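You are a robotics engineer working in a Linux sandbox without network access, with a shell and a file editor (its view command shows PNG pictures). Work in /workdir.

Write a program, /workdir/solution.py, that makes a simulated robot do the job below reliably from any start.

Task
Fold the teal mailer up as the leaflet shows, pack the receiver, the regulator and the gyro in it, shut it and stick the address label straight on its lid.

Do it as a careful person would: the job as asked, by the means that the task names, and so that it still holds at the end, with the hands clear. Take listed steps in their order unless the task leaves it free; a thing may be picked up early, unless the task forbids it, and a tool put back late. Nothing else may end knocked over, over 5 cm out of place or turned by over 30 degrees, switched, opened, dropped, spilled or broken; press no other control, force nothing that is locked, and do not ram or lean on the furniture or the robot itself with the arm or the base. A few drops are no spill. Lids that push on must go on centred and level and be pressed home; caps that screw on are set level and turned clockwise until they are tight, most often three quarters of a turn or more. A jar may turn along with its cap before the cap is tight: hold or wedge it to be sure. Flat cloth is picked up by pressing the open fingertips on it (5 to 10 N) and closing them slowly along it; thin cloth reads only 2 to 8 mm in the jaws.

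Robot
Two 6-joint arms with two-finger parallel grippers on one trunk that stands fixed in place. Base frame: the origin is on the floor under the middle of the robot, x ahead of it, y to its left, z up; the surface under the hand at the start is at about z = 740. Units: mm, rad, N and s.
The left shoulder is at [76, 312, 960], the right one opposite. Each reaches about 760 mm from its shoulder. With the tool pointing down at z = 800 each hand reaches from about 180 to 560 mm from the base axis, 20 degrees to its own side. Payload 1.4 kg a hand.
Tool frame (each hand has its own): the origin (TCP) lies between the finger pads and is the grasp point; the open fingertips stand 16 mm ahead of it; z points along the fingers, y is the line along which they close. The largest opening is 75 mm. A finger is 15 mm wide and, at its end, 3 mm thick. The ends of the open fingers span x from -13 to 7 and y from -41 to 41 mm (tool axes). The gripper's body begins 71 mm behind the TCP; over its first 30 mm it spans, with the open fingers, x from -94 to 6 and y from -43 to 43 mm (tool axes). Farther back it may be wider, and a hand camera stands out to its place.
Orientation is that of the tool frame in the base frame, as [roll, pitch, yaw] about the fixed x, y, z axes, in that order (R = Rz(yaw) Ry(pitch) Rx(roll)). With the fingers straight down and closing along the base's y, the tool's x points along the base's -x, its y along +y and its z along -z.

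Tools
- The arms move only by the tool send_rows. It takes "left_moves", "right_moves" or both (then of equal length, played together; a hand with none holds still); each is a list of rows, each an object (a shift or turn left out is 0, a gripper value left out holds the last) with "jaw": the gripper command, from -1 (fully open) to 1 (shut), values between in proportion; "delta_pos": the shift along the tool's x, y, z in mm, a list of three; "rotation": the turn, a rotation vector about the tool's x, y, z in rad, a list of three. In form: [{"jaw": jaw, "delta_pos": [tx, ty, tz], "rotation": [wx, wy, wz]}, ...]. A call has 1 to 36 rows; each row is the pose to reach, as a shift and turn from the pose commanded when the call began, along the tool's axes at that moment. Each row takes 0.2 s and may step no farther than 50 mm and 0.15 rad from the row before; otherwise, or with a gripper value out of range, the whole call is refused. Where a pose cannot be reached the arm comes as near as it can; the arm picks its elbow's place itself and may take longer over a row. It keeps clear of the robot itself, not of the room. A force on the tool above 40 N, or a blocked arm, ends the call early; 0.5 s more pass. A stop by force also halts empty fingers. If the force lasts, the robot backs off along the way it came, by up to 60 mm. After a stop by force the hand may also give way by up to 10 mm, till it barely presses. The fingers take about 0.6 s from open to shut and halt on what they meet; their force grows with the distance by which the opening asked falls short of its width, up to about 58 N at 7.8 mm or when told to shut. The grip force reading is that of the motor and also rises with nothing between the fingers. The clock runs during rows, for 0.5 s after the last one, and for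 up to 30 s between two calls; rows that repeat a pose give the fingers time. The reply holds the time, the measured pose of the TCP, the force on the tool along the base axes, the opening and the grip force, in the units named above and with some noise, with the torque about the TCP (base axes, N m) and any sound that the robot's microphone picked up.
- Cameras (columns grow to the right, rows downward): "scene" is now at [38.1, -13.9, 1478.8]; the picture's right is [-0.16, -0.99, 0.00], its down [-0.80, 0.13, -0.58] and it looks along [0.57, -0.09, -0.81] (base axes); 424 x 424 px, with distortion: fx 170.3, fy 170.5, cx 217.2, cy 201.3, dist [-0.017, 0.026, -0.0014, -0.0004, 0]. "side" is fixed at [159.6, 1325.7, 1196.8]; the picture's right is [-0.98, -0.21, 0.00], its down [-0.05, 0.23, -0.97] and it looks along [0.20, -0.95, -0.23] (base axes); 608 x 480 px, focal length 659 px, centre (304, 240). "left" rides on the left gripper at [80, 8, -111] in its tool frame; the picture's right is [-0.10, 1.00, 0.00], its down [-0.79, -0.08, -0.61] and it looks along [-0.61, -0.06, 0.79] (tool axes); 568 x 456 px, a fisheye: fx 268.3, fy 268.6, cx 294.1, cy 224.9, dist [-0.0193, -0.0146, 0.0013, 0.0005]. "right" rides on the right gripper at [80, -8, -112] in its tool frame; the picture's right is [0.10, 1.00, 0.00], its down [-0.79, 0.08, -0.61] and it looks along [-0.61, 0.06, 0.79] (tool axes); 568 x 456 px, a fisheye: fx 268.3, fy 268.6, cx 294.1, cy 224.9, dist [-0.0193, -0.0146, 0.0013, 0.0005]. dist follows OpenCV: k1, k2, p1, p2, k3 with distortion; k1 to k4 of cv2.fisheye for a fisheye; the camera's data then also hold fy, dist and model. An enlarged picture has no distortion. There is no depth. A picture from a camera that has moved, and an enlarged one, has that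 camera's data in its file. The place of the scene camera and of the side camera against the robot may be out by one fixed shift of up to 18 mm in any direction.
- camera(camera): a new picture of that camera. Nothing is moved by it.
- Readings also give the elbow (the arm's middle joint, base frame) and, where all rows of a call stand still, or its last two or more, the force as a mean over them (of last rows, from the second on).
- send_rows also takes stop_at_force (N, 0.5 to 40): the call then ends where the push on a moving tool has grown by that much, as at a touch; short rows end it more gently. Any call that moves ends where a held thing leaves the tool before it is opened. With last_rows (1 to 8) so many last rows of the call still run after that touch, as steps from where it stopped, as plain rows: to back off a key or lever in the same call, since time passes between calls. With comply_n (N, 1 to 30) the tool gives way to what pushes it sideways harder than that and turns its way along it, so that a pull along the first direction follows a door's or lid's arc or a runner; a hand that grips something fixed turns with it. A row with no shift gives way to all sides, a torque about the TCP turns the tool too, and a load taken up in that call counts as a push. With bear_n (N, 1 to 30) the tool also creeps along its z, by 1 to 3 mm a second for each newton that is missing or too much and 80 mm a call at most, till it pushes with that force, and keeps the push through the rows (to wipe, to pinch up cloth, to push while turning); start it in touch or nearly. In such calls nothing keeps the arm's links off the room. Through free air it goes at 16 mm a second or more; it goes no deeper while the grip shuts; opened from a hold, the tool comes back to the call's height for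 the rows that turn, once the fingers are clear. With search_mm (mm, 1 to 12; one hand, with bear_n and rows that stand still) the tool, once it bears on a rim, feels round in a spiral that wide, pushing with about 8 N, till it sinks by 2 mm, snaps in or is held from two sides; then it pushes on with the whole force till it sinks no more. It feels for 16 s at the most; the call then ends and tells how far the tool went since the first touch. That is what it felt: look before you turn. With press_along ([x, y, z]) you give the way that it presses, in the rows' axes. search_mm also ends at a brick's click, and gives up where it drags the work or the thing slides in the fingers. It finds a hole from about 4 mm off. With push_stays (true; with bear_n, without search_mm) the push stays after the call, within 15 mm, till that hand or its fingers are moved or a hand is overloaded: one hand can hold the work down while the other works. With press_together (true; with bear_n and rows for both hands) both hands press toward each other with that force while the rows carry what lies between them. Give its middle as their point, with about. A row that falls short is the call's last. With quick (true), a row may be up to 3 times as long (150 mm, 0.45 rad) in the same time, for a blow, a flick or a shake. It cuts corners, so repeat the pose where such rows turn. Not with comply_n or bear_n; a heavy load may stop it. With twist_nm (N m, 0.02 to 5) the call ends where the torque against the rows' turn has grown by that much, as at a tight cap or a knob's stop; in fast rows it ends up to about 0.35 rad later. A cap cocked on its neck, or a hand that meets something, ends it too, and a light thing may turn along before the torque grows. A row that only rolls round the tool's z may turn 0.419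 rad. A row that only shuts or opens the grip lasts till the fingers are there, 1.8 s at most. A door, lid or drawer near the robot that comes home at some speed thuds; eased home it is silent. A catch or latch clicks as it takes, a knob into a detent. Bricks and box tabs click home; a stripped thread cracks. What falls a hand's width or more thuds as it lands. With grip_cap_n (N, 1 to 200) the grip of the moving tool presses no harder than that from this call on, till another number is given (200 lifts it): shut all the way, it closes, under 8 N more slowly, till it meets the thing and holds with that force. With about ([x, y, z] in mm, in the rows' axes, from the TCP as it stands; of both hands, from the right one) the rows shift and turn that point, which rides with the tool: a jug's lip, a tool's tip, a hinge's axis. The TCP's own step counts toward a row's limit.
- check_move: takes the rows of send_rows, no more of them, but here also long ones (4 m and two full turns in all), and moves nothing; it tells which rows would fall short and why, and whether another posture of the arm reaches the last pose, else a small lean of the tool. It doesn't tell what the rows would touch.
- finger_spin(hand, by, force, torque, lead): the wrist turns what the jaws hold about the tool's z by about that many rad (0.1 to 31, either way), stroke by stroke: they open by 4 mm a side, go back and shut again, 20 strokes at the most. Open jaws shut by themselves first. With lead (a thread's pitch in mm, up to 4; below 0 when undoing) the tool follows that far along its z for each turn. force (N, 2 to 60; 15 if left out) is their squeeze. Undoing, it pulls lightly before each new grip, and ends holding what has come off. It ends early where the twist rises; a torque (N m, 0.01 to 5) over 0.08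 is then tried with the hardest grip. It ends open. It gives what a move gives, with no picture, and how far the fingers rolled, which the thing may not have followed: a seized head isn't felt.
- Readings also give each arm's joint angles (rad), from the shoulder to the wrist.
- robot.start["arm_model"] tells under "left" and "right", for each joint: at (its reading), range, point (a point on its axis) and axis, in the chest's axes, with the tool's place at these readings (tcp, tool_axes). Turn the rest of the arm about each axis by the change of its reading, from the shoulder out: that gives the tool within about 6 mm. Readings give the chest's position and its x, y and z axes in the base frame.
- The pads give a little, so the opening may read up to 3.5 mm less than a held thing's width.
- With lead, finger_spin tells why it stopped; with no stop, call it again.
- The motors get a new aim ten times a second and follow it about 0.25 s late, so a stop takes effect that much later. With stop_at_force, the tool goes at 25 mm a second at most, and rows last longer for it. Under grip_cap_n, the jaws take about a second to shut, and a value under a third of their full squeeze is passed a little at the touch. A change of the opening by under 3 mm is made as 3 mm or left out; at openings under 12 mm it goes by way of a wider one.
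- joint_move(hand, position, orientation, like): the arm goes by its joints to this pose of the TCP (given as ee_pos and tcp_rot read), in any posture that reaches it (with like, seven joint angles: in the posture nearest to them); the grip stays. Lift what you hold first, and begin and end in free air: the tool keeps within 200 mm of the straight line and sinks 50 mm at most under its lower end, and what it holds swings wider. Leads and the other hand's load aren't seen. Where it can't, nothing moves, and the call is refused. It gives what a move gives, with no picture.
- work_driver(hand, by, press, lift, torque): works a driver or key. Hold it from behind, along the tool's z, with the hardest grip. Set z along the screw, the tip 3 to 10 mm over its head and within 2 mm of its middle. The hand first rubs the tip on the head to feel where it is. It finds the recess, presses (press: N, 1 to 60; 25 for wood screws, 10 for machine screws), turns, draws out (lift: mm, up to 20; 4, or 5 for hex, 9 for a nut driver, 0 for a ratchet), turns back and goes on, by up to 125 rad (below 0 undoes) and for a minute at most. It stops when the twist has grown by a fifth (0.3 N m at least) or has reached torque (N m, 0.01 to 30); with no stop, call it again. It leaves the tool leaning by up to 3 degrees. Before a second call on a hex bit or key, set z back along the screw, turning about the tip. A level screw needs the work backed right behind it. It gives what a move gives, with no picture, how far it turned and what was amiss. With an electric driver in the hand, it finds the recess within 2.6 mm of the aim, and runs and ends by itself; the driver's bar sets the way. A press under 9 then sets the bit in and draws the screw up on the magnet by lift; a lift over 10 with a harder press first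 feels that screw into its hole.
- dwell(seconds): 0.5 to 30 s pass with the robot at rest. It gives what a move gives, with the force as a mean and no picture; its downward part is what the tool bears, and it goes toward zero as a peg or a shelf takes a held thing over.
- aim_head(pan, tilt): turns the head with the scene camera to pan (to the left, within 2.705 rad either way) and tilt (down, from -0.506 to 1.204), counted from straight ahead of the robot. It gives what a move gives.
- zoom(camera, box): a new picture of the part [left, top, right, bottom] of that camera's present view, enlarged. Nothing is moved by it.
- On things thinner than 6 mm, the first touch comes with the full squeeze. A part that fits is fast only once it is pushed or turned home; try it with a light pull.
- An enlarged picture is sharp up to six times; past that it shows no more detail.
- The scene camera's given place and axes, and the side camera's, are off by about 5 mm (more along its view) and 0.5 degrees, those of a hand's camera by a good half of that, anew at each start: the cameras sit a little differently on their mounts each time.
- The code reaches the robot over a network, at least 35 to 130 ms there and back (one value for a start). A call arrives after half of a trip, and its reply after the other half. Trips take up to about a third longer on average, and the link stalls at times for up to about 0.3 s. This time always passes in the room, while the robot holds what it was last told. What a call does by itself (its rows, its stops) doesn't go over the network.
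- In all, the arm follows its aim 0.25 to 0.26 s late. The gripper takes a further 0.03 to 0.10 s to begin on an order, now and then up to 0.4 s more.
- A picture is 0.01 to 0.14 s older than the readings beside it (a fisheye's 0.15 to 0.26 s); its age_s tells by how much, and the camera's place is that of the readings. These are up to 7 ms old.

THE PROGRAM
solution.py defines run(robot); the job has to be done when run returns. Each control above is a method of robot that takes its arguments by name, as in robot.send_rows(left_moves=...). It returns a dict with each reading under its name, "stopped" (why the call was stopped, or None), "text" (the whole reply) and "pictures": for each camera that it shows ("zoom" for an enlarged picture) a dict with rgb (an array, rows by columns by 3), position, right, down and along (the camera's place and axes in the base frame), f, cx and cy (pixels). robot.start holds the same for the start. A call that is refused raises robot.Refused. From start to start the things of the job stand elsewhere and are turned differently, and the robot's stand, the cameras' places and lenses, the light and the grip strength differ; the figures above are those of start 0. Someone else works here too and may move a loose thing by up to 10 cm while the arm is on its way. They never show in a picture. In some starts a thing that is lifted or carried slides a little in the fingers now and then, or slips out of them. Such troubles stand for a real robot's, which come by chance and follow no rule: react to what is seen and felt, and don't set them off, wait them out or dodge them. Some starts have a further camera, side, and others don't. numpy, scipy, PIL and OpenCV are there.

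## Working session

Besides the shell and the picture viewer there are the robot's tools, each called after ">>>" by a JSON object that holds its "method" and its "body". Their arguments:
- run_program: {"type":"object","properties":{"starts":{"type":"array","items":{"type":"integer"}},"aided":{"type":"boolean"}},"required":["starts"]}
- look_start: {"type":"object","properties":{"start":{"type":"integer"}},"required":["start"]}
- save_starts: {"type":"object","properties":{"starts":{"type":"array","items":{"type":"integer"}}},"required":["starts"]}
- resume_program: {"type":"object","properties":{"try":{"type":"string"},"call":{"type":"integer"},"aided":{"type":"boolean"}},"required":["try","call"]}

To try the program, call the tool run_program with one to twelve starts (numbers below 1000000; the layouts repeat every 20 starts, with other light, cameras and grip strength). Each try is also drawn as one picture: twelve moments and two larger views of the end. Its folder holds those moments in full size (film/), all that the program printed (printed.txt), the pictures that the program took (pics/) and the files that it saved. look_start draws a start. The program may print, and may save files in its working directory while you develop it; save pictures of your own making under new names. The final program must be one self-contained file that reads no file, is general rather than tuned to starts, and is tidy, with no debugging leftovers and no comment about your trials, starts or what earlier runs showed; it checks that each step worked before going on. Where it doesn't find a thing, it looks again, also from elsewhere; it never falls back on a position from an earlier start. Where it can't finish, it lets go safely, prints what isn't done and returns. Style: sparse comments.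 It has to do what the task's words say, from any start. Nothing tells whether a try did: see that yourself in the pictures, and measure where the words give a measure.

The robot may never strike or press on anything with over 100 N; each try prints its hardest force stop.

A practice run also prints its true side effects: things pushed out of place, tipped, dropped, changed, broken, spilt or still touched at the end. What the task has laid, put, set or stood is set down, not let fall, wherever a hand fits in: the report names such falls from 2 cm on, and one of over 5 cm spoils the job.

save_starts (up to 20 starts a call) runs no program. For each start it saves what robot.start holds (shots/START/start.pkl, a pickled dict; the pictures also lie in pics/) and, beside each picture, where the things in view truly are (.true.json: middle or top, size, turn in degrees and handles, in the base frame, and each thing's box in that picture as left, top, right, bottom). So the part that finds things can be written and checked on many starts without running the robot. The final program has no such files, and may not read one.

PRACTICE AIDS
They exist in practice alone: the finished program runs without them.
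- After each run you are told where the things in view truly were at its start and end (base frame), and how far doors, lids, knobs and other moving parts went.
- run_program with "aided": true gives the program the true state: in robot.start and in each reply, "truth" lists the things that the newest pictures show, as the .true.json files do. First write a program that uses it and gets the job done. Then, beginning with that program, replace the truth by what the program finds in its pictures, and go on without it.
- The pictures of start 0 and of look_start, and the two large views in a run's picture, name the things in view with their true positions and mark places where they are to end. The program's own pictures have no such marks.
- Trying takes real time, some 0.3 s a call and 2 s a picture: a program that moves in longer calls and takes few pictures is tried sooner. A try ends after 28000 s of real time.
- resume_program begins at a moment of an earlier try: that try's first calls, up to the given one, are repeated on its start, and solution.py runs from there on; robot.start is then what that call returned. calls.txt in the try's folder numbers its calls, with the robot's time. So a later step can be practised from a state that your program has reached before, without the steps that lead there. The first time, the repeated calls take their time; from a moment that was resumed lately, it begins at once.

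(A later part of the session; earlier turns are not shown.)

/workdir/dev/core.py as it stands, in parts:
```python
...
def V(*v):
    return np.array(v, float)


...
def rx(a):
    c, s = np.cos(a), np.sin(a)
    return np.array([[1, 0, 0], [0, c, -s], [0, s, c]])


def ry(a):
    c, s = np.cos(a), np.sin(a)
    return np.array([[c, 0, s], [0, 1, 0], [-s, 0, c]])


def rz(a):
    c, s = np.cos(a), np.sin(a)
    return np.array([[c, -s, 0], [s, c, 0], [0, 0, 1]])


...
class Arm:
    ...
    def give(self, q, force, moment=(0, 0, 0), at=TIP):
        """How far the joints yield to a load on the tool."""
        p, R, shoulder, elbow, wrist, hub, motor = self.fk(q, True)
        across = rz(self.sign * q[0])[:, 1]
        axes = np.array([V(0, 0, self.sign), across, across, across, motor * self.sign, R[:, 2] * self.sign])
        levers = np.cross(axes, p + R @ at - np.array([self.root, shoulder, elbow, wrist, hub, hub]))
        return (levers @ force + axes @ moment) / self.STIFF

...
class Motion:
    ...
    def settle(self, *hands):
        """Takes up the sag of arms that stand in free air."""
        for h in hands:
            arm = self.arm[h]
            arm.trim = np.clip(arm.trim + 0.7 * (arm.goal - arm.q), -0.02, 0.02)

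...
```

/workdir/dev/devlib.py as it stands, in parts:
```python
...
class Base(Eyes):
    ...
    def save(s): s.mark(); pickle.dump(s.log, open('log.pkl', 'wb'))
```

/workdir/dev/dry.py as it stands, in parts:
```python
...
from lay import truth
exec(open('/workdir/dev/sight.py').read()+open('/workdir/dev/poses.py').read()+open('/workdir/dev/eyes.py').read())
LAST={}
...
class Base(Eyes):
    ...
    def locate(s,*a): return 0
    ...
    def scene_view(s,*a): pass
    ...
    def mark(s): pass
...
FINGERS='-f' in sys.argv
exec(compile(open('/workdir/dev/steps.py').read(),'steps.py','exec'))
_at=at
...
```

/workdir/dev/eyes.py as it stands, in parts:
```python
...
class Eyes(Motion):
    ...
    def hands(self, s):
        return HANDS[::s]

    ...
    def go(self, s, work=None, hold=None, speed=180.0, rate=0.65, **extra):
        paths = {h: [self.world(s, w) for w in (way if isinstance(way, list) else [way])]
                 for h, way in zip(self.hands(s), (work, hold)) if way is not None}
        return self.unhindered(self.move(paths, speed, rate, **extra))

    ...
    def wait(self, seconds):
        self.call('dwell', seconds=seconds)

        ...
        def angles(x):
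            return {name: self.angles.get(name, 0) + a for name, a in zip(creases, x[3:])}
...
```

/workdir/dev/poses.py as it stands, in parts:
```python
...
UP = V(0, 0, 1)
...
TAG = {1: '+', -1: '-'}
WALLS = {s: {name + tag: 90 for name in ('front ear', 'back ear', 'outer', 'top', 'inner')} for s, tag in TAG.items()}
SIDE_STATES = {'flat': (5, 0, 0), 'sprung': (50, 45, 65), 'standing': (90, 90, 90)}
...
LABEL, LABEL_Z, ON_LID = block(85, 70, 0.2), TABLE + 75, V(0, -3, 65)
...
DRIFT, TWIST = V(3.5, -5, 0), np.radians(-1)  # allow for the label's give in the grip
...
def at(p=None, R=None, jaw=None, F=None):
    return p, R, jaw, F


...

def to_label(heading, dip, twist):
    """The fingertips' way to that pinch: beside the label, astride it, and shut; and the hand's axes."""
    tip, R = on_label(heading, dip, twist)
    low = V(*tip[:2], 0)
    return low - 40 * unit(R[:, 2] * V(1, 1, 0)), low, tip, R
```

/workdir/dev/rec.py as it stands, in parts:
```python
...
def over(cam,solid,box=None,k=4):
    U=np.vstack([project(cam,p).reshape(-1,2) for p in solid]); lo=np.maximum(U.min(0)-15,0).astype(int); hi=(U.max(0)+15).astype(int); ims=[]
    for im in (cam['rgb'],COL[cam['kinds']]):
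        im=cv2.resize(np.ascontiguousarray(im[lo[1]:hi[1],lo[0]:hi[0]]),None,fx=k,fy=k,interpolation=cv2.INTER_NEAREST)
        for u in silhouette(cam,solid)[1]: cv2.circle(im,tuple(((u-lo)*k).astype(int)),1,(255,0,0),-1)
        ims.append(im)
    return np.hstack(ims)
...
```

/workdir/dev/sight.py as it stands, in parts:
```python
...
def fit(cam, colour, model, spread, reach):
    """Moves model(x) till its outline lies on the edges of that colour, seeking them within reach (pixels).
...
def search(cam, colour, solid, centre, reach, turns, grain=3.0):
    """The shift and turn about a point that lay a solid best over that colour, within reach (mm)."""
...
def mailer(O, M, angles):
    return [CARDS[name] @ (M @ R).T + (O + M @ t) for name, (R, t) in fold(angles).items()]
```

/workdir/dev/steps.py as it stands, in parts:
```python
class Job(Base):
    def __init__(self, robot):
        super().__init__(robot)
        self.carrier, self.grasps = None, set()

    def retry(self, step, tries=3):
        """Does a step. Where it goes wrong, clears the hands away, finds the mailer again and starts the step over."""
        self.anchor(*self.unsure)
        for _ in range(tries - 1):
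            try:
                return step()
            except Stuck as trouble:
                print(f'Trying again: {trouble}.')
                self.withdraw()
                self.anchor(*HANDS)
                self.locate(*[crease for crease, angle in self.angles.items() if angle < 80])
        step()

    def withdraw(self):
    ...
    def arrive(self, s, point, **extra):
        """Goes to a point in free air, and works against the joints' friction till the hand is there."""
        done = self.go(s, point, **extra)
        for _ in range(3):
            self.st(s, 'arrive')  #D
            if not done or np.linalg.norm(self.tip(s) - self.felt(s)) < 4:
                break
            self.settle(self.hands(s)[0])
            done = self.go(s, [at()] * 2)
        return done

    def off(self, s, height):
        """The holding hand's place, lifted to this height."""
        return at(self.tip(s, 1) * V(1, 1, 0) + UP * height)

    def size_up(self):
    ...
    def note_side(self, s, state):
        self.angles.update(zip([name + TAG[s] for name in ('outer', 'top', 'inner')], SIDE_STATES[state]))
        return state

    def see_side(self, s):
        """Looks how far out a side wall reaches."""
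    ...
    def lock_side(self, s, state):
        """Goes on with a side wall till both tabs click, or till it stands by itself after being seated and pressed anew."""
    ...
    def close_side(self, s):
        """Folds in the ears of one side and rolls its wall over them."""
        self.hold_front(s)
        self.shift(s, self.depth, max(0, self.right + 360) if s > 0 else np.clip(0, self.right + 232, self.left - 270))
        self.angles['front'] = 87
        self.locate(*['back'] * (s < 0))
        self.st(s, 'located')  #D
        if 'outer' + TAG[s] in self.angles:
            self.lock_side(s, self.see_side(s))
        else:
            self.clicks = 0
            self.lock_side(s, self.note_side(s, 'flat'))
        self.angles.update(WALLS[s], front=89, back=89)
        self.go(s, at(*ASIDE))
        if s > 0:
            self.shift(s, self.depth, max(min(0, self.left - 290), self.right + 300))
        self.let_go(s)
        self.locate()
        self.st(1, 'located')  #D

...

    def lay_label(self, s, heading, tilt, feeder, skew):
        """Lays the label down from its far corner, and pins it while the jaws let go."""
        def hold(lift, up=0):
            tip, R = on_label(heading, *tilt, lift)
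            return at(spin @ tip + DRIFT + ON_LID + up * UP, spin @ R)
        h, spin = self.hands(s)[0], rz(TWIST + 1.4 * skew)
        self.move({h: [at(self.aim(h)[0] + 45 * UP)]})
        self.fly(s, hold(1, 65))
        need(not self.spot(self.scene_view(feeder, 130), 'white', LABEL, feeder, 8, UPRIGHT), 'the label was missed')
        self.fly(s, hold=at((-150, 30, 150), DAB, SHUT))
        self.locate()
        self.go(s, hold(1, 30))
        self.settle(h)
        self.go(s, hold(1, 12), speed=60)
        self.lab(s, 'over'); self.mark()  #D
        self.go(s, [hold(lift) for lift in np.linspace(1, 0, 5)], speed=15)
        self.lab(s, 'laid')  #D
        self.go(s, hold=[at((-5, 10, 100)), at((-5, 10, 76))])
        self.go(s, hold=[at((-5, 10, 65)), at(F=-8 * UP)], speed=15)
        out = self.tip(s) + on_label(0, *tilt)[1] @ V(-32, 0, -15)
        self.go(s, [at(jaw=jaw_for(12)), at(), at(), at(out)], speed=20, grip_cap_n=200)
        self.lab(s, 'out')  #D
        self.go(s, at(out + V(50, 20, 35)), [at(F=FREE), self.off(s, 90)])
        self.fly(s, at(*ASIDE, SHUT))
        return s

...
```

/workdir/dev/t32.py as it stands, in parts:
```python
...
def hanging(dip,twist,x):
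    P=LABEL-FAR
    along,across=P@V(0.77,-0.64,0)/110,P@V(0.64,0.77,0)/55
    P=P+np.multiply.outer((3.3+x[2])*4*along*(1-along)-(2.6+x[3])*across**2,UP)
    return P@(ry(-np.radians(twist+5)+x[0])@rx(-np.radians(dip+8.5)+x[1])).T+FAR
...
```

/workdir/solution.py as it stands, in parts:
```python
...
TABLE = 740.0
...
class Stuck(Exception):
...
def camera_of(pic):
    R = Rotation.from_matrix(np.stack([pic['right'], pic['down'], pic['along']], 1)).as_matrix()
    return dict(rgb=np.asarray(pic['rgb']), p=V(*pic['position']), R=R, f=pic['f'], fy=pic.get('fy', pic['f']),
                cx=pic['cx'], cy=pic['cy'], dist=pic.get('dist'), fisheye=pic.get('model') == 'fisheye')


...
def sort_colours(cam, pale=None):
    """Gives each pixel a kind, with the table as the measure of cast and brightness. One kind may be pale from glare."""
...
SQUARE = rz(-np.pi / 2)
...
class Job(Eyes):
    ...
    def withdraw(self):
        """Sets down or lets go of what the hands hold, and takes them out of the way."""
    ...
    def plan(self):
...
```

```bash
cd /workdir && cp dev/steps.py dev/steps_122.bak && cp dev/poses.py dev/poses_122.bak && python3 - <<'E'
p='/workdir/dev/steps.py'; s=open(p).read()
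def rep(a,b):
    global s
    assert s.count(a)==1,(a,s.count(a)); s=s.replace(a,b)
rep("self.carrier, self.grasps = None, set()","self.carrier, self.rolling, self.grasps = None, None, set()")
rep("""                self.locate(*[crease for crease, angle in self.angles.items() if angle < 80])
        step()
""","""                self.refind()
        step()

    def refind(self):
        \"\"\"Finds the mailer after a mishap. A side wall that was being rolled may be in any of its states.\"\"\"
        def likeness(state):
            self.note_side(self.rolling, state)
            return search(cam, 'teal', mailer(self.O, self.M, self.angles), self.O, 130, range(-45, 46, 3), 4)[2]
        if self.rolling:
            cam = self.scene_view(self.O, 420)
            print('  likeness', [round(likeness(state), 2) for state in SIDE_STATES])  #D
            self.note_side(self.rolling, max(SIDE_STATES, key=likeness))
        self.locate(*[crease for crease, angle in self.angles.items() if angle < 80])
""")
rep("""        if 'outer' + TAG[s] in self.angles:
            self.lock_side(s, self.see_side(s))
        else:
            self.clicks = 0
            self.lock_side(s, self.note_side(s, 'flat'))
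        self.angles.update(WALLS[s], front=89, back=89)
""","""        if 'outer' + TAG[s] not in self.angles:
            self.clicks, self.rolling = 0, s
            self.lock_side(s, self.note_side(s, 'flat'))
        elif self.rolling:
            self.lock_side(s, self.see_side(s))
        self.rolling = None
        self.angles.update(WALLS[s], front=89, back=89)
""")
rep("""    def lay_label(self, s, heading, tilt, feeder, skew):
""","""    def label_error(self, s, tilt, height):
        \"\"\"Looks at the label as it hangs over the lid. Gives the shift and turn with which it would land.\"\"\"
        def model(x):
            sheet = V(s, 1, 1) * hanging(*tilt, x[4:]) @ rz(x[3]).T
            return [self.O + (sheet + ON_LID + height * UP + x[:3]) @ self.M.T]
        cam = self.scene_view(self.O + self.M @ ON_LID + 20 * UP, 110)
        x, _, agree, share = fit(cam, 'white', model, (7, 7, 2, 0.08, 0.02, 0.02, 1, 0.7), 40)
        print('  held', x[:3], np.degrees(x[3:6]), agree, round(share, 2))  #D
        if agree < 78 or share < 0.7:
            return V(0, 0, 0), 0
        return V(s * x[0] - 2.5, x[1] + 2, 0), s * x[3] - 0.08 * np.radians(tilt[0])

    def lay_label(self, s, heading, tilt, feeder, skew):
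""")
rep("""            return at(spin @ tip + DRIFT + ON_LID + up * UP, spin @ R)
        h, spin = self.hands(s)[0], rz(TWIST + 1.4 * skew)
""","""            return at(spin @ tip + drift + ON_LID + up * UP, spin @ R)
        h, drift, spin = self.hands(s)[0], DRIFT, rz(TWIST + 1.4 * skew)
""")
rep("""        self.go(s, hold(1, 30))
        self.settle(h)
        self.go(s, hold(1, 12), speed=60)
""","""        for _ in range(3):
            self.go(s, hold(1, 40))
            self.settle(h)
            self.go(s, hold(1, 22), speed=60)
            self.wait(0.5)
            shift, angle = self.label_error(s, tilt, 16)
            print('  error', shift, np.degrees(angle).round(1))  #D
            if np.linalg.norm(shift) < 5 and abs(angle) < np.radians(1):
                break
            drift, spin = drift - 0.8 * shift, rz(-0.9 * angle) @ spin
        self.go(s, hold(1, 12), speed=60)
""")
open(p,'w').write(s)
p='/workdir/dev/poses.py'; s=open(p).read()
rep("""def to_label(""","""def hanging(dip, twist, give):
    \"\"\"The label's outline as it hangs from that hand, with two tilts and two bends beyond the usual ones.\"\"\"
    far = V(-42.5, 35, 0)
    P = LABEL - far
    along, across = P @ V(0.77, -0.64, 0) / 110, P @ V(0.64, 0.77, 0) / 55
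    P = P + np.multiply.outer((3.3 + give[2]) * 4 * along * (1 - along) - (2.6 + give[3]) * across ** 2, UP)
    return far + P @ (ry(give[0] - np.radians(twist + 5)) @ rx(give[1] - np.radians(dip + 8.5))).T


def to_label(""")
open(p,'w').write(s)
E
grep -n "def settle" -A16 dev/core.py; cat dev/e.py; sed -n 520,750p dev/steps.py | grep -v '#D$' | tail -n +22
```

```text
293:    def settle(self, *hands):
294-        """Takes up the sag of arms that stand in free air."""
295-        for h in hands:
296-            arm = self.arm[h]
297-            arm.trim = np.clip(arm.trim + 0.7 * (arm.goal - arm.q), -0.02, 0.02)
298-
299-    def drives(self, h, seq):
300-        """Joint commands that make up for friction and give the force asked at the fingertips."""
301-        arm = self.arm[h]
302-        out = [(arm.ik(*arm.sent)[0], None)]
303-        for q, jaw, force in seq:
304-            drive = q + arm.give(q, force)
305-            arm.slack = np.clip(arm.slack + (drive - arm.drive) / 0.004, -1, 1)
306-            arm.goal, arm.drive, arm.push = q, drive, force
307-            out.append((np.clip(drive + arm.slack * arm.FRICTION + arm.trim, arm.LOW + 0.003, arm.HIGH - 0.003), jaw))
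308-        return out
309-
def run(robot):
    import sys
    out, sys.stdout = sys.stdout, open('out.txt', 'w', buffering=1)
    b = Job(robot)
    try:
        for k, (name, step) in enumerate(b.plan()):
            if k >= getattr(b, 'first', 0):
                print('STAGE', k); step(); print('clock', b.reply['clock']); b.first = k + 1; b.mark()
    except Exception as e:
        import traceback; traceback.print_exc(file=sys.stdout); print(k, repr(e), file=out)
        if isinstance(e, Stuck): b.withdraw()
    b.save(); sys.stdout.close(); sys.stdout = out
    def put(self, name, s, pitch):
        _, size, x = PARTS[name]
        x, y = s * x, -1 if pitch > 15 else -6
        R, h = lean(x / 370, 0.6 if pitch > 15 else 0.5, -90), self.hands(s)[0]
        holds = lambda: self.width(h) > size[1] - 6
        if self.fly(s, at((270, -15, 60), R)) and self.go(s, [at((165, -20, 60)), at((150, -15, 100))]) and holds():
            self.locate()
            self.settle(h)
            if self.go(s, [at((x, -12, 100)), at((x, y, 60)), at((x, y, 26))], speed=100) and holds():
                self.go(s, [at((x, y, 7)), at(F=-3 * UP)], speed=18)
        self.carrier = None
        self.go(s, [at(F=FREE), at(jaw=jaw_for(size[1] + 7)), at(), at()], grip_cap_n=200)
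        tip = self.tip(s)
        self.go(s, [at(tip + UP * 23), at(V(tip[0], tip[1] - 11, max(tip[2] + 23, 100)))], speed=70)
        self.go(s, at(*ASIDE))

    def packed(self, p):
        return (np.abs(self.M.T @ (p - self.O)) < (72, 42, 20)).all()

    def pack(self, name, near):
        colour, size, x = PARTS[name]
        found = near
        for attempt in range(5):
            held = found and self.pick(name, *found, attempt > 1)
            if held:
                self.put(name, *held)
                place = self.O + self.M @ V(x, 0, CARD)
                found = self.spot(self.scene_view(place, 140), colour, block(*size), place, 60)
                if found and self.packed(found[0]):
                    return
            self.park()
            found = self.seek(colour, block(*size), TABLE + 4, (found or near or [self.O])[0])
            need(found, f'the {name} is not in sight')
            if self.packed(found[0]):
                return
        raise Stuck(f'the {name} is not in the mailer')

    def pack_all(self):
        self.park()
        places = {name: self.seek(colour, block(*size), TABLE + 4, V(450, 300, 0)) for name, (colour, size, _) in PARTS.items()}
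        for name, place in places.items():
            if not (place and self.packed(place[0])):
                self.pack(name, place)
        self.locate()

    def twist_wing(self, s):
        """Pinches a wing and twists it forward."""
        def grip(w, out=0, jaw=None):
            Q, c = fold({'back': BACK, 'wing+': w})['wing+']
            R = Q @ rz(np.radians(38)) @ ori((-1, 0, 0), (0, -1, 0))
            return at(Q @ V(114, 178, CARD / 2) + c - out * R[:, 2], R, jaw)
        self.go(s, [at((200, 20, 170), lean(-1.2, 0.2, -15)), grip(0, 60, OPEN)])
        self.go(s, [grip(0), at(jaw=SHUT), at(), at()], speed=90, grip_cap_n=20)
        need(self.pinches(s), 'the wing was missed')
        self.go(s, [grip(w) for w in np.linspace(0, 113, 8)[1:]])
        self.wait(2)
        self.go(s, [grip(w) for w in (95, 78, 60)] + [at(jaw=jaw_for(30)), at(), grip(60, 60)], grip_cap_n=200)

    def squeeze_wing(self, s):
        """Folds a wing flat against the lid, so that it stays square to it."""
        R = lean(-3, 0, 0)
        fork = lambda x, near, far, F=FREE: at((x, (near + far) / 2, 113), R, jaw_for(far - near), F)
        self.go(s, [at((150, 40, 150), R, jaw_for(56)), fork(118, 24, 80)])
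        self.go(s, [fork(100, 24, 80), fork(85, 24, 78, (-2.5, 0, 0)), fork(72, 25, 68, (-3, 0, 0)),
                    fork(58, 30, 64, (-1.5, 0, 0))], speed=35)
        self.go(s, [fork(53, 38, 61), at((51, 57, 113), jaw=SHUT), at(), at()], speed=35, grip_cap_n=8)
        self.wait(3)
        folded_flat = self.width(self.hands(s)[0]) > 4.5
        self.go(s, [fork(53, 30, 66), fork(70, 15, 72), fork(110, 15, 75), at((170, 30, 150), lean(-1.5, 0.1, -10))],
                speed=80, grip_cap_n=200)
        need(folded_flat, 'the wing did not fold')

    def fold_tuck(self, s):
        """Pinches the tuck flap from the side and rolls it forward."""
        def grip(t, lid=-3, F=FREE, out=0):
            Q, c = fold({'back': BACK, 'lid': lid, 'tuck': t})['tuck']
            R = Q @ rz(np.radians(26)) @ ori((-1, 0, 0), (0, -1, 0))
            return at(Q @ V(58, TUCK + 33, CARD / 2) + c - out * R[:, 2], R, F=F)
        self.go(s, [at((180, 30, 200), lean(-1.15, 0.1, -10), OPEN), grip(0, out=60)])
        self.go(s, [grip(0), at(jaw=SHUT), at(), at()], speed=90, grip_cap_n=20)
        need(self.pinches(s), 'the tuck flap was missed')
        self.go(s, [grip(t, -t / 5.5, (0, 0.4 + t / 130, -t / 60)) for t in np.linspace(0, 99, 9)[1:]])
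        self.wait(2)
        self.go(s, [grip(78, -9, (0, 0.5, 0)), grip(55), at(jaw=jaw_for(24)), at(), grip(55, out=60)], grip_cap_n=200)

    def flatten_tuck(self, s):
        """Lays the fingers' sloping edge across the tuck flap's end and bears it down against the lid."""
        def bear(t, load=1, lift=0):
            R = lean(*blend(t, (122, 146, 172), [(-0.9, 0, -122), (-0.7, 0.2, -112), (-0.4, 0.5, -96)]))
            edge = R @ V(-0.66, 0, -0.75)
            way = unit(V(0, edge[2], -edge[1]))
            angles = {'back': 90, 'lid': np.interp(t, (90, 135, 170), (0, -10, -14)), 'tuck': t}
            end = folded('tuck', (np.interp(t, (90, 140), (20, 0)), 285, 0), angles)
            tip = end - np.interp(t, (100, 150), (20, 10)) * edge - corner(R, way) - lift * way
            return at(tip, R, SHUT, load * np.interp(t, (50, 95), (0, 4)) * way)
        self.go(s, [at(bear(50, lift=14)[0] + V(60, 0, 20), bear(50)[1], SHUT), bear(50, lift=14)])
        self.settle(self.hands(s)[0])
        self.go(s, [bear(t) for t in (50, 65, 80, 95, 110, 128)], speed=45)
        self.wait(2)
        self.go(s, [bear(100, 0.5), bear(75, 0), bear(60, 0, 18), at(bear(60, 0, 18)[0] + V(90, 0, 20))], speed=100)

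    def hold_side(self, s):
        """The holding hand nudges a side wall, takes its top corner between the fingertips and bears on it."""
        R = rx(0.2) @ lean(1.1, 0, -90)
        self.fly(s, hold=at((-150, 5, 120), R, jaw_for(22)))
        self.unmoved()
        self.go(s, hold=at((-100, 5, 66)))
        self.settle(self.hands(s)[1])
        self.go(s, hold=[at((-85, 5, 66)), at((-85, 5, 64), jaw=jaw_for(10.5)), at(), at()], speed=20)
        self.go(s, hold=[at((-85, 5, 59)), at(F=(2, 0, -20))], speed=15)
        x, _, z = self.felt(s, 1)
        need(z > 50, 'the side wall was missed')
        self.O = self.O + self.M[:, 0] * s * (x + SIDE - 2)

    def straddle(self, lid, tuck, width=42, tilt=None):
        """One fingertip bends the tuck flap, the other bears on the lid; with a tilt given, only the one on the lid."""
        (P, a), (Q, b) = (fold({'back': 90, 'lid': lid, 'tuck': tuck})[n] for n in ('lid', 'tuck'))
        B = rx(np.radians(tilt or lid - 20))
        bend = 0 if tilt else 0.113 * (tuck - 65)
        torque = np.interp(lid, (3, 17, 35), (60, 310, 245)) - bend * (42 + 109 * cosd(tuck))
        push = torque / 77 if tilt or width < 45 else 0
        if tilt:
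            tip = P @ V(0, TUCK - 32, 0) + a + B @ V(0, -width / 2, 2)
        else:
            tip = Q @ V(0, TUCK + 42, 0) + b + B @ V(0, width / 2, 4) - 6 * UP
        return at(tip, B @ lean(-np.interp(lid, (45, 65), (0.9, 0.65)), 0, 0), jaw_for(width), bend * Q[:, 2] + push * P[:, 2])

    def shut_lid(self, s):
        straddle, rest = self.straddle, max(self.angles['lid'], 0)
        start = straddle(rest, 65, 56)
        self.fly(s, at(start[0] + V(70, 0, 40), start[1], start[2]))
        self.go(s, at(start[0] + V(5, 0, 20)))
        self.settle(self.hands(s)[0])
        self.go(s, [start, *(straddle(rest * 1.25 + 5, tuck, 56) for tuck in (82, 100)), straddle(rest, 116, 56)], speed=30)
        for way in ((rest + 3, 17, 34), (51,), (59, 66)):
            need(np.linalg.norm(self.tip(s) - self.felt(s)) < 24, 'the tuck flap slipped')
            self.go(s, [straddle(a, 116) for a in way if a > rest], speed=35)
        self.go(s, straddle(72, 103, 44, 24), at(F=(2, 0, -20)), speed=35)
        self.go(s, straddle(77, 100, 62, 14), at(F=(2, 0, -20)), speed=35)
        self.go(s, [straddle(90, 90, 66, 8), at(F=-10 * UP), at(), at()], speed=35)
        self.go(s, [at(F=FREE), at((20, -55, 120))], [at(F=FREE), at((-130, 0, 110))], speed=60)

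    def astray(self, limit):
        """Whether the mailer stands off the place where the hands reach over its lid."""
        return np.linalg.norm(self.O[:2] - self.berth) + 100 * abs(self.M[0, 0]) > limit

    def fold_flaps(self, s):
        """Folds the wing on one side, and after the second wing the tuck flap."""
        self.hold_front(s)
        if self.astray(12):
            self.shift(s, *self.berth)
            self.locate()
        wing = 'wing' + TAG[s]
        if self.angles.get(wing, 0) < 35:
            self.twist_wing(s)
            self.angles[wing] = 63
        if self.angles[wing] < 90:
            self.squeeze_wing(s)
            self.angles[wing] = 98
        if s < 0:
            if 'tuck' not in self.angles:
                self.fold_tuck(s)
                self.angles['tuck'] = 57
            self.flatten_tuck(s)
            self.angles.update(tuck=65, lid=0)
        self.go(s, at(*ASIDE))
        self.let_go(s)
        self.locate(*['lid'] * (s < 0))

    def lid_angle(self):
        """How far the lid is shut, as a hand sees it from the side."""
        self.fly(1, at(*BESIDE, SHUT))
        self.wait(0.5)
        cam, fits = self.hand_view('right'), []
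        for a in range(0, 91, 15):
            angles = {**self.angles, 'tuck': 65 if a < 90 else 88}
            x, _, agree, share = fit(cam, 'teal', lambda x: mailer(self.O + V(*x[:2], 0), self.M, {**angles, 'lid': a + x[2]}),
                                     (3, 3, 6), 12)
            fits.append((agree * share ** 4, a + x[2]))
        return max(fits)[1]

    def close_lid(self):
        rest = self.lid_angle()
        if rest < 84:
            self.angles.update(lid=rest, tuck=65)
            if rest < 20 and self.astray(30):
```

```bash
cd /workdir && cat > dev/f1.py <<'E'
class Faulty(Job):
    def st(s, sd, tag='', *a, **k):
        super().st(sd, tag, *a, **k)
        if s.rolling and s.faults.get(s.rolling) and s.faults[s.rolling][0] == tag:
            s.faults[s.rolling][1] -= 1
            if s.faults[s.rolling][1] == 0:
                s.faults.pop(s.rolling); raise Stuck('INJECTED ' + tag)
def run(robot):
    import sys
    global DRIFT, TWIST
    out, sys.stdout = sys.stdout, open('out.txt', 'w', buffering=1)
    b = Faulty(robot)
    rng = np.random.default_rng(int(np.asarray(robot.start['pictures']['scene']['rgb']).sum()))
    opts = [['shut', 1], ['shut', 1], ['shut', 1], ['slid', 1], ['rolling', 2], ['raised', 1], ['pressed', 1], ['front', 1], ['rolling', 3]]
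    b.faults = {int(rng.choice([1, -1])): list(opts[rng.integers(len(opts))])}
    if rng.random() < 0.5:
        DRIFT, TWIST = DRIFT + V(*rng.uniform(-8, 8, 2), 0), TWIST + np.radians(rng.choice([-6, 6]))
    print('FAULTS', b.faults, DRIFT, np.degrees(TWIST))
    try:
        for k, (name, step) in enumerate(b.plan()):
            if k >= getattr(b, 'first', 0):
                print('STAGE', k); step(); print('clock', b.reply['clock']); b.first = k + 1; b.mark()
    except Exception as e:
        import traceback; traceback.print_exc(file=sys.stdout); print(k, repr(e), file=out)
        if isinstance(e, Stuck): b.withdraw()
    b.save(); sys.stdout.close(); sys.stdout = out
E
./mk dev/f1.py && cat > dev/t33.py <<'E'
import pickle,json
from PIL import Image
src=open('/workdir/solution.py').read(); exec(src)
data=pickle.load(open('/tmp/over.pkl','rb'))
for o in data[::4]:
    j=Job.__new__(Job); j.O,j.M=o['O'],o['M']; j.scene_view=lambda *a:sort_colours(o['over'])
    sh,a=j.label_error(o['sd'],o['lay'],6); print(o['name'],sh,np.degrees(a).round(1),'true',o['end'][:2]*(o['sd'],1),round(o['sd']*o['seen'],1))
def load(f):
    d=json.load(open(f+'.json')); d['rgb']=np.array(Image.open(f+'.png').convert('RGB')); return sort_colours(camera_of(d))
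j=Job.__new__(Job); j.O,j.M,j.rolling=V(390,0,TABLE),SQUARE,-1; j.angles={'front':87,'back':82,'back ear+':-9,'back ear-':92,'front ear-':96}
j.scene_view=lambda *a:load('runs/122_start159/pics/175_zoom'); j.hand_view=j.scene_view; j.refind(); print(j.angles)
E
python3 dev/t33.py
```

```text
  held [-2.6  3.3 -0.2] [-1.9  0.5  1.1] 92 0.93
112_start40 [0.1 5.3 0. ] -0.1 true [0.5 7.1] 0.1
  held [-2.2 -2.8 -3.7] [-1.3 -1.3 -0.9] 100 0.99
112_start46 [-0.3 -0.8  0. ] 0.9 true [-1.1 -3. ] 1.2
  held [ 6.7  1.1 -2.9] [-2.7 -0.1  0.4] 96 0.95
112_start53 [-9.2  3.1  0. ] 1.5 true [-6.9  3.2] 1.5
  held [-4.7  4.3 -0.7] [-1.1  1.9  4.6] 99 0.95
114_start80 [2.2 6.3 0. ] -0.9 true [5.5 5.5] 0.9
  held [ 5.3 -2.7  0.6] [1.7 0.8 0.1] 92 0.94
114_start90 [ 2.8 -0.7  0. ] -0.3 true [4. 1.] -0.8
  held [-0.8  4.  -0.6] [ 0.8 -0.5  0.3] 97 0.98
114_start95 [-1.7  6.   0. ] -1.2 true [-2. -0.] -0.3
  held [-6.2  1.5  0.1] [-1.4  0.5  0.6] 90 0.83
117_start100 [3.7 3.5 0. ] -0.6 true [3. 7.] -0.6
  held [ 4.6  4.6 -0.8] [4.9 1.6 0.2] 98 0.94
117_start105 [2.1 6.6 0. ] 2.9 true [ 0.9 10. ] 3.3
  held [4.5 1.1 0.1] [1.8 1.3 1.9] 94 0.95
117_start114 [2.  3.1 0. ] -0.2 true [-2.4  5.3] 0.2
  likeness [np.float64(0.58), np.float64(0.67), np.float64(0.74)]
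  locate near [0.8 0.2] 0.7 {'back ear+': 3} 266 0.84
{'front': 87, 'back': 82, 'back ear+': np.float64(2.7988105932512966), 'back ear-': 92, 'front ear-': 96, 'outer-': 90, 'top-': 90, 'inner-': 90}
```

>>> {"method": "run_program", "body": {"starts": [220,223,224,225,226,227,229,230,231,236,237,239], "aided": true}}

```text
start 220: the program ran to its end; ended at 868 s after 431 calls; force stops 0; side effects: none; picture: runs/123_start220/film.png
truly, at the start (base frame, mm): teal mailer middle [334.0, -87.0, 741.0], turned -80.0 degrees; receiver middle [533.0, 291.0, 752.0], turned 17.0 degrees; teal mailer inside top [338.0, -87.0, 743.0], turned -80.0 degrees; regulator middle [559.0, 221.0, 753.0], turned 24.0 degrees; gyro middle [507.0, 362.0, 752.0], turned 26.0 degrees; address label middle [354.0, -434.0, 815.0], turned -109.0 degrees; sunscreen middle [315.0, 535.0, 781.0], turned -100.0 degrees; stopwatch middle [314.0, 616.0, 748.0], turned -75.0 degrees; teal mailer front wall middle [248.0, -103.0, 741.0], turned to -0.0 degrees (shut 90.0, open 0.0); teal mailer left front ear middle [228.0, 10.0, 741.0], turned to -0.0 degrees (shut 90.0, open 0.0); teal mailer left outer wall middle [312.0, 36.0, 741.0], turned to -0.0 degrees (shut 90.0, open 0.0); teal mailer left wall top middle [305.0, 70.0, 741.0], turned to 0.0 degrees (shut 90.0, open 0.0); teal mailer right front ear middle [270.0, -216.0, 741.0], turned to -0.0 degrees (shut 90.0, open 0.0); teal mailer back wall middle [421.0, -72.0, 741.0], turned to -0.0 degrees (shut 90.0, open 0.0); field tray middle [445.0, 580.0, 755.0], turned 0.0 degrees; teal mailer right outer wall middle [357.0, -210.0, 741.0], turned to -0.0 degrees (shut 90.0, open 0.0)
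truly, at the end (base frame, mm): teal mailer middle [363.0, -5.0, 741.0], turned -91.0 degrees; receiver middle [357.0, -1.0, 751.0], turned -2.0 degrees; teal mailer inside top [367.0, -5.0, 743.0], turned -91.0 degrees; regulator middle [355.0, 47.0, 752.0], turned -1.0 degrees; gyro middle [353.0, -53.0, 751.0], turned -2.0 degrees; address label middle [365.0, -5.0, 804.0], turned -91.0 degrees; sunscreen middle [315.0, 535.0, 781.0], turned -100.0 degrees; label feeder middle [399.0, -450.0, 777.0], turned -109.0 degrees; stopwatch middle [314.0, 616.0, 748.0], turned -75.0 degrees; field tray middle [445.0, 580.0, 755.0], turned 0.0 degrees; teal mailer right wall top middle [361.0, -95.0, 804.0], turned to 92.1 degrees (shut 90.0, open 0.0); teal mailer right front ear middle [330.0, -94.0, 772.0], turned to 89.5 degrees (shut 90.0, open 0.0); teal mailer left wall top middle [364.0, 85.0, 804.0], turned to 92.8 degrees (shut 90.0, open 0.0); teal mailer right outer wall middle [361.0, -98.0, 773.0], turned to 89.6 degrees (shut 90.0, open 0.0); teal mailer left front ear middle [332.0, 86.0, 772.0], turned to 89.7 degrees (shut 90.0, open 0.0); teal mailer right inner wall middle [362.0, -91.0, 773.0], turned to 87.2 degrees (shut 90.0, open 0.0)
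truly, parts that move: teal mailer front wall turns from 90 (shut) to 0 (open) degrees: -0 at the start, -0 to 137.6 on the way, 89.3 at the end; teal mailer left front ear turns from 90 (shut) to 0 (open) degrees: -0 at the start, -5.5 to 171.5 on the way, 89.7 at the end; teal mailer left outer wall turns from 90 (shut) to 0 (open) degrees: -0 at the start, -0.2 to 90.7 on the way, 89.6 at the end; teal mailer left wall top turns from 90 (shut) to 0 (open) degrees: 0 at the start, -0.3 to 97.6 on the way, 92.8 at the end; teal mailer right front ear turns from 90 (shut) to 0 (open) degrees: -0 at the start, -5.5 to 171.4 on the way, 89.5 at the end; teal mailer back wall turns from 90 (shut) to 0 (open) degrees: -0 at the start, -0.1 to 148.9 on the way, 91.1 at the end; teal mailer right outer wall turns from 90 (shut) to 0 (open) degrees: -0 at the start, -0 to 90.6 on the way, 89.6 at the end; teal mailer right inner wall turns from 90 (shut) to 0 (open) degrees: 0 at the start, -0.1 to 109.7 on the way, 87.2 at the end

start 223: the program ran to its end; ended at 870 s after 402 calls; force stops 0; side effects: none; picture: runs/123_start223/film.png
truly, at the start (base frame, mm): teal mailer middle [259.0, 39.0, 741.0], turned -109.0 degrees; receiver middle [484.0, 353.0, 752.0], turned 71.0 degrees; teal mailer inside top [263.0, 38.0, 743.0], turned -109.0 degrees; regulator middle [556.0, 332.0, 753.0], turned 78.0 degrees; gyro middle [412.0, 373.0, 752.0], turned 80.0 degrees; address label middle [272.0, -309.0, 815.0], turned -116.0 degrees; sunscreen middle [215.0, 635.0, 781.0], turned -100.0 degrees; teal mailer back wall middle [343.0, 10.0, 741.0], turned to -0.0 degrees (shut 90.0, open 0.0); teal mailer right outer wall middle [218.0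, -79.0, 741.0], turned to -0.0 degrees (shut 90.0, open 0.0); stopwatch middle [214.0, 716.0, 748.0], turned -75.0 degrees; teal mailer right back ear middle [304.0, -98.0, 741.0], turned to 0.0 degrees (shut 90.0, open 0.0); teal mailer front wall middle [177.0, 68.0, 741.0], turned to 0.0 degrees (shut 90.0, open 0.0); teal mailer right wall top middle [207.0, -112.0, 741.0], turned to 0.0 degrees (shut 90.0, open 0.0); field tray middle [345.0, 680.0, 755.0], turned 0.0 degrees; teal mailer right front ear middle [140.0, -41.0, 741.0], turned to -0.0 degrees (shut 90.0, open 0.0); teal mailer lid middle [424.0, -18.0, 741.0], turned to -0.0 degrees (shut 90.0, open 0.0)
truly, at the end (base frame, mm): teal mailer middle [366.0, 24.0, 741.0], turned -92.0 degrees; receiver middle [361.0, 27.0, 751.0], turned -3.0 degrees; teal mailer inside top [370.0, 24.0, 743.0], turned -92.0 degrees; regulator middle [363.0, 75.0, 752.0], turned -3.0 degrees; gyro middle [353.0, -23.0, 751.0], turned -5.0 degrees; address label middle [365.0, 23.0, 804.0], turned -92.0 degrees; label feeder middle [315.0, -330.0, 777.0], turned -116.0 degrees; sunscreen middle [215.0, 635.0, 781.0], turned -100.0 degrees; spares tray middle [482.0, 354.0, 746.0], turned 74.0 degrees; teal mailer left wall top middle [369.0, 114.0, 804.0], turned to 92.8 degrees (shut 90.0, open 0.0); teal mailer left front ear middle [337.0, 115.0, 772.0], turned to 89.7 degrees (shut 90.0, open 0.0); teal mailer left outer wall middle [369.0, 117.0, 773.0], turned to 89.6 degrees (shut 90.0, open 0.0); teal mailer left inner wall middle [369.0, 110.0, 773.0], turned to 86.5 degrees (shut 90.0, open 0.0); teal mailer left lid wing middle [370.0, 103.0, 779.0], turned to 97.9 degrees (shut 90.0, open 0.0); field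 tray middle [345.0, 680.0, 755.0], turned 0.0 degrees; teal mailer left back ear middle [400.0, 113.0, 771.0], turned to 89.5 degrees (shut 90.0, open 0.0)
truly, parts that move: teal mailer back wall turns from 90 (shut) to 0 (open) degrees: -0 at the start, -0.1 to 148.8 on the way, 91 at the end; teal mailer right outer wall turns from 90 (shut) to 0 (open) degrees: -0 at the start, -0 to 90.6 on the way, 89.6 at the end; teal mailer right back ear turns from 90 (shut) to 0 (open) degrees: 0 at the start, -29.6 to 172 on the way, 89.5 at the end; teal mailer front wall turns from 90 (shut) to 0 (open) degrees: 0 at the start, 0 to 136.6 on the way, 89.3 at the end; teal mailer right wall top turns from 90 (shut) to 0 (open) degrees: 0 at the start, 0 to 98.1 on the way, 92.4 at the end; teal mailer right front ear turns from 90 (shut) to 0 (open) degrees: -0 at the start, -3.8 to 170.7 on the way, 89.5 at the end; teal mailer lid turns from 90 (shut) to 0 (open) degrees: -0 at the start, -11.7 to 91.4 on the way, 91.4 at the end; teal mailer left inner wall turns from 90 (shut) to 0 (open) degrees: 0 at the start, 0 to 109.1 on the way, 86.5 at the end

start 224: the program ran to its end; ended at 813 s after 387 calls; force stops 0; side effects: none; picture: runs/123_start224/film.png
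truly, at the start (base frame, mm): teal mailer middle [258.0, -112.0, 741.0], turned -104.0 degrees; receiver middle [343.0, 270.0, 752.0], turned -10.0 degrees; teal mailer inside top [262.0, -113.0, 743.0], turned -104.0 degrees; regulator middle [335.0, 195.0, 753.0], turned -3.0 degrees; gyro middle [351.0, 345.0, 752.0], turned -1.0 degrees; address label middle [328.0, -466.0, 815.0], turned -94.0 degrees; teal mailer left inner wall middle [306.0, 76.0, 741.0], turned to 0.0 degrees (shut 90.0, open 0.0); teal mailer back wall middle [343.0, -134.0, 741.0], turned to -0.0 degrees (shut 90.0, open 0.0); teal mailer left wall top middle [297.0, 43.0, 741.0], turned to 0.0 degrees (shut 90.0, open 0.0); teal mailer left outer wall middle [289.0, 9.0, 741.0], turned to -0.0 degrees (shut 90.0, open 0.0); teal mailer right back ear middle [314.0, -245.0, 741.0], turned to 0.0 degrees (shut 90.0, open 0.0); teal mailer left back ear middle [370.0, -22.0, 741.0], turned to 0.0 degrees (shut 90.0, open 0.0); teal mailer lid middle [427.0, -155.0, 741.0], turned to -0.0 degrees (shut 90.0, open 0.0); teal mailer right outer wall middle [227.0, -234.0, 741.0], turned to -0.0 degrees (shut 90.0, open 0.0); teal mailer front wall middle [173.0, -91.0, 741.0], turned to 0.0 degrees (shut 90.0, open 0.0); teal mailer left front ear middle [202.0, 20.0, 741.0], turned to -0.0 degrees (shut 90.0, open 0.0)
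truly, at the end (base frame, mm): teal mailer middle [371.0, -9.0, 741.0], turned -92.0 degrees; receiver middle [378.0, -9.0, 751.0], turned -2.0 degrees; teal mailer inside top [375.0, -9.0, 743.0], turned -92.0 degrees; regulator middle [367.0, 42.0, 752.0], turned -3.0 degrees; gyro middle [363.0, -55.0, 751.0], turned -2.0 degrees; address label middle [366.0, -12.0, 804.0], turned -88.0 degrees; sunscreen middle [215.0, 485.0, 781.0], turned -100.0 degrees; label feeder middle [375.0, -470.0, 777.0], turned -94.0 degrees; stopwatch middle [214.0, 566.0, 748.0], turned -75.0 degrees; spares tray middle [345.0, 270.0, 746.0], turned -6.0 degrees; field tray middle [345.0, 530.0, 755.0], turned 0.0 degrees; teal mailer right wall top middle [368.0, -99.0, 804.0], turned to 92.1 degrees (shut 90.0, open 0.0); teal mailer right outer wall middle [368.0, -103.0, 773.0], turned to 89.6 degrees (shut 90.0, open 0.0); teal mailer left wall top middle [374.0, 81.0, 804.0], turned to 92.8 degrees (shut 90.0, open 0.0); teal mailer right inner wall middle [368.0, -96.0, 773.0], turned to 87.3 degrees (shut 90.0, open 0.0); teal mailer left front ear middle [342.0, 82.0, 772.0], turned to 90.0 degrees (shut 90.0, open 0.0)
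truly, parts that move: teal mailer left inner wall turns from 90 (shut) to 0 (open) degrees: 0 at the start, 0 to 108.7 on the way, 86.5 at the end; teal mailer back wall turns from 90 (shut) to 0 (open) degrees: -0 at the start, -0 to 148.4 on the way, 90.9 at the end; teal mailer left wall top turns from 90 (shut) to 0 (open) degrees: 0 at the start, -0.3 to 96.1 on the way, 92.8 at the end; teal mailer left outer wall turns from 90 (shut) to 0 (open) degrees: -0 at the start, -0.2 to 90.6 on the way, 89.6 at the end; teal mailer right back ear turns from 90 (shut) to 0 (open) degrees: 0 at the start, -28 to 165.5 on the way, 89.5 at the end; teal mailer left back ear turns from 90 (shut) to 0 (open) degrees: 0 at the start, -11.6 to 145.9 on the way, 89.5 at the end; teal mailer lid turns from 90 (shut) to 0 (open) degrees: -0 at the start, -11 to 91.5 on the way, 91.5 at the end; teal mailer right outer wall turns from 90 (shut) to 0 (open) degrees: -0 at the start, -0 to 90.6 on the way, 89.6 at the end

start 225: the program ran to its end; ended at 854 s after 420 calls; force stops 0; side effects: none; picture: runs/123_start225/film.png
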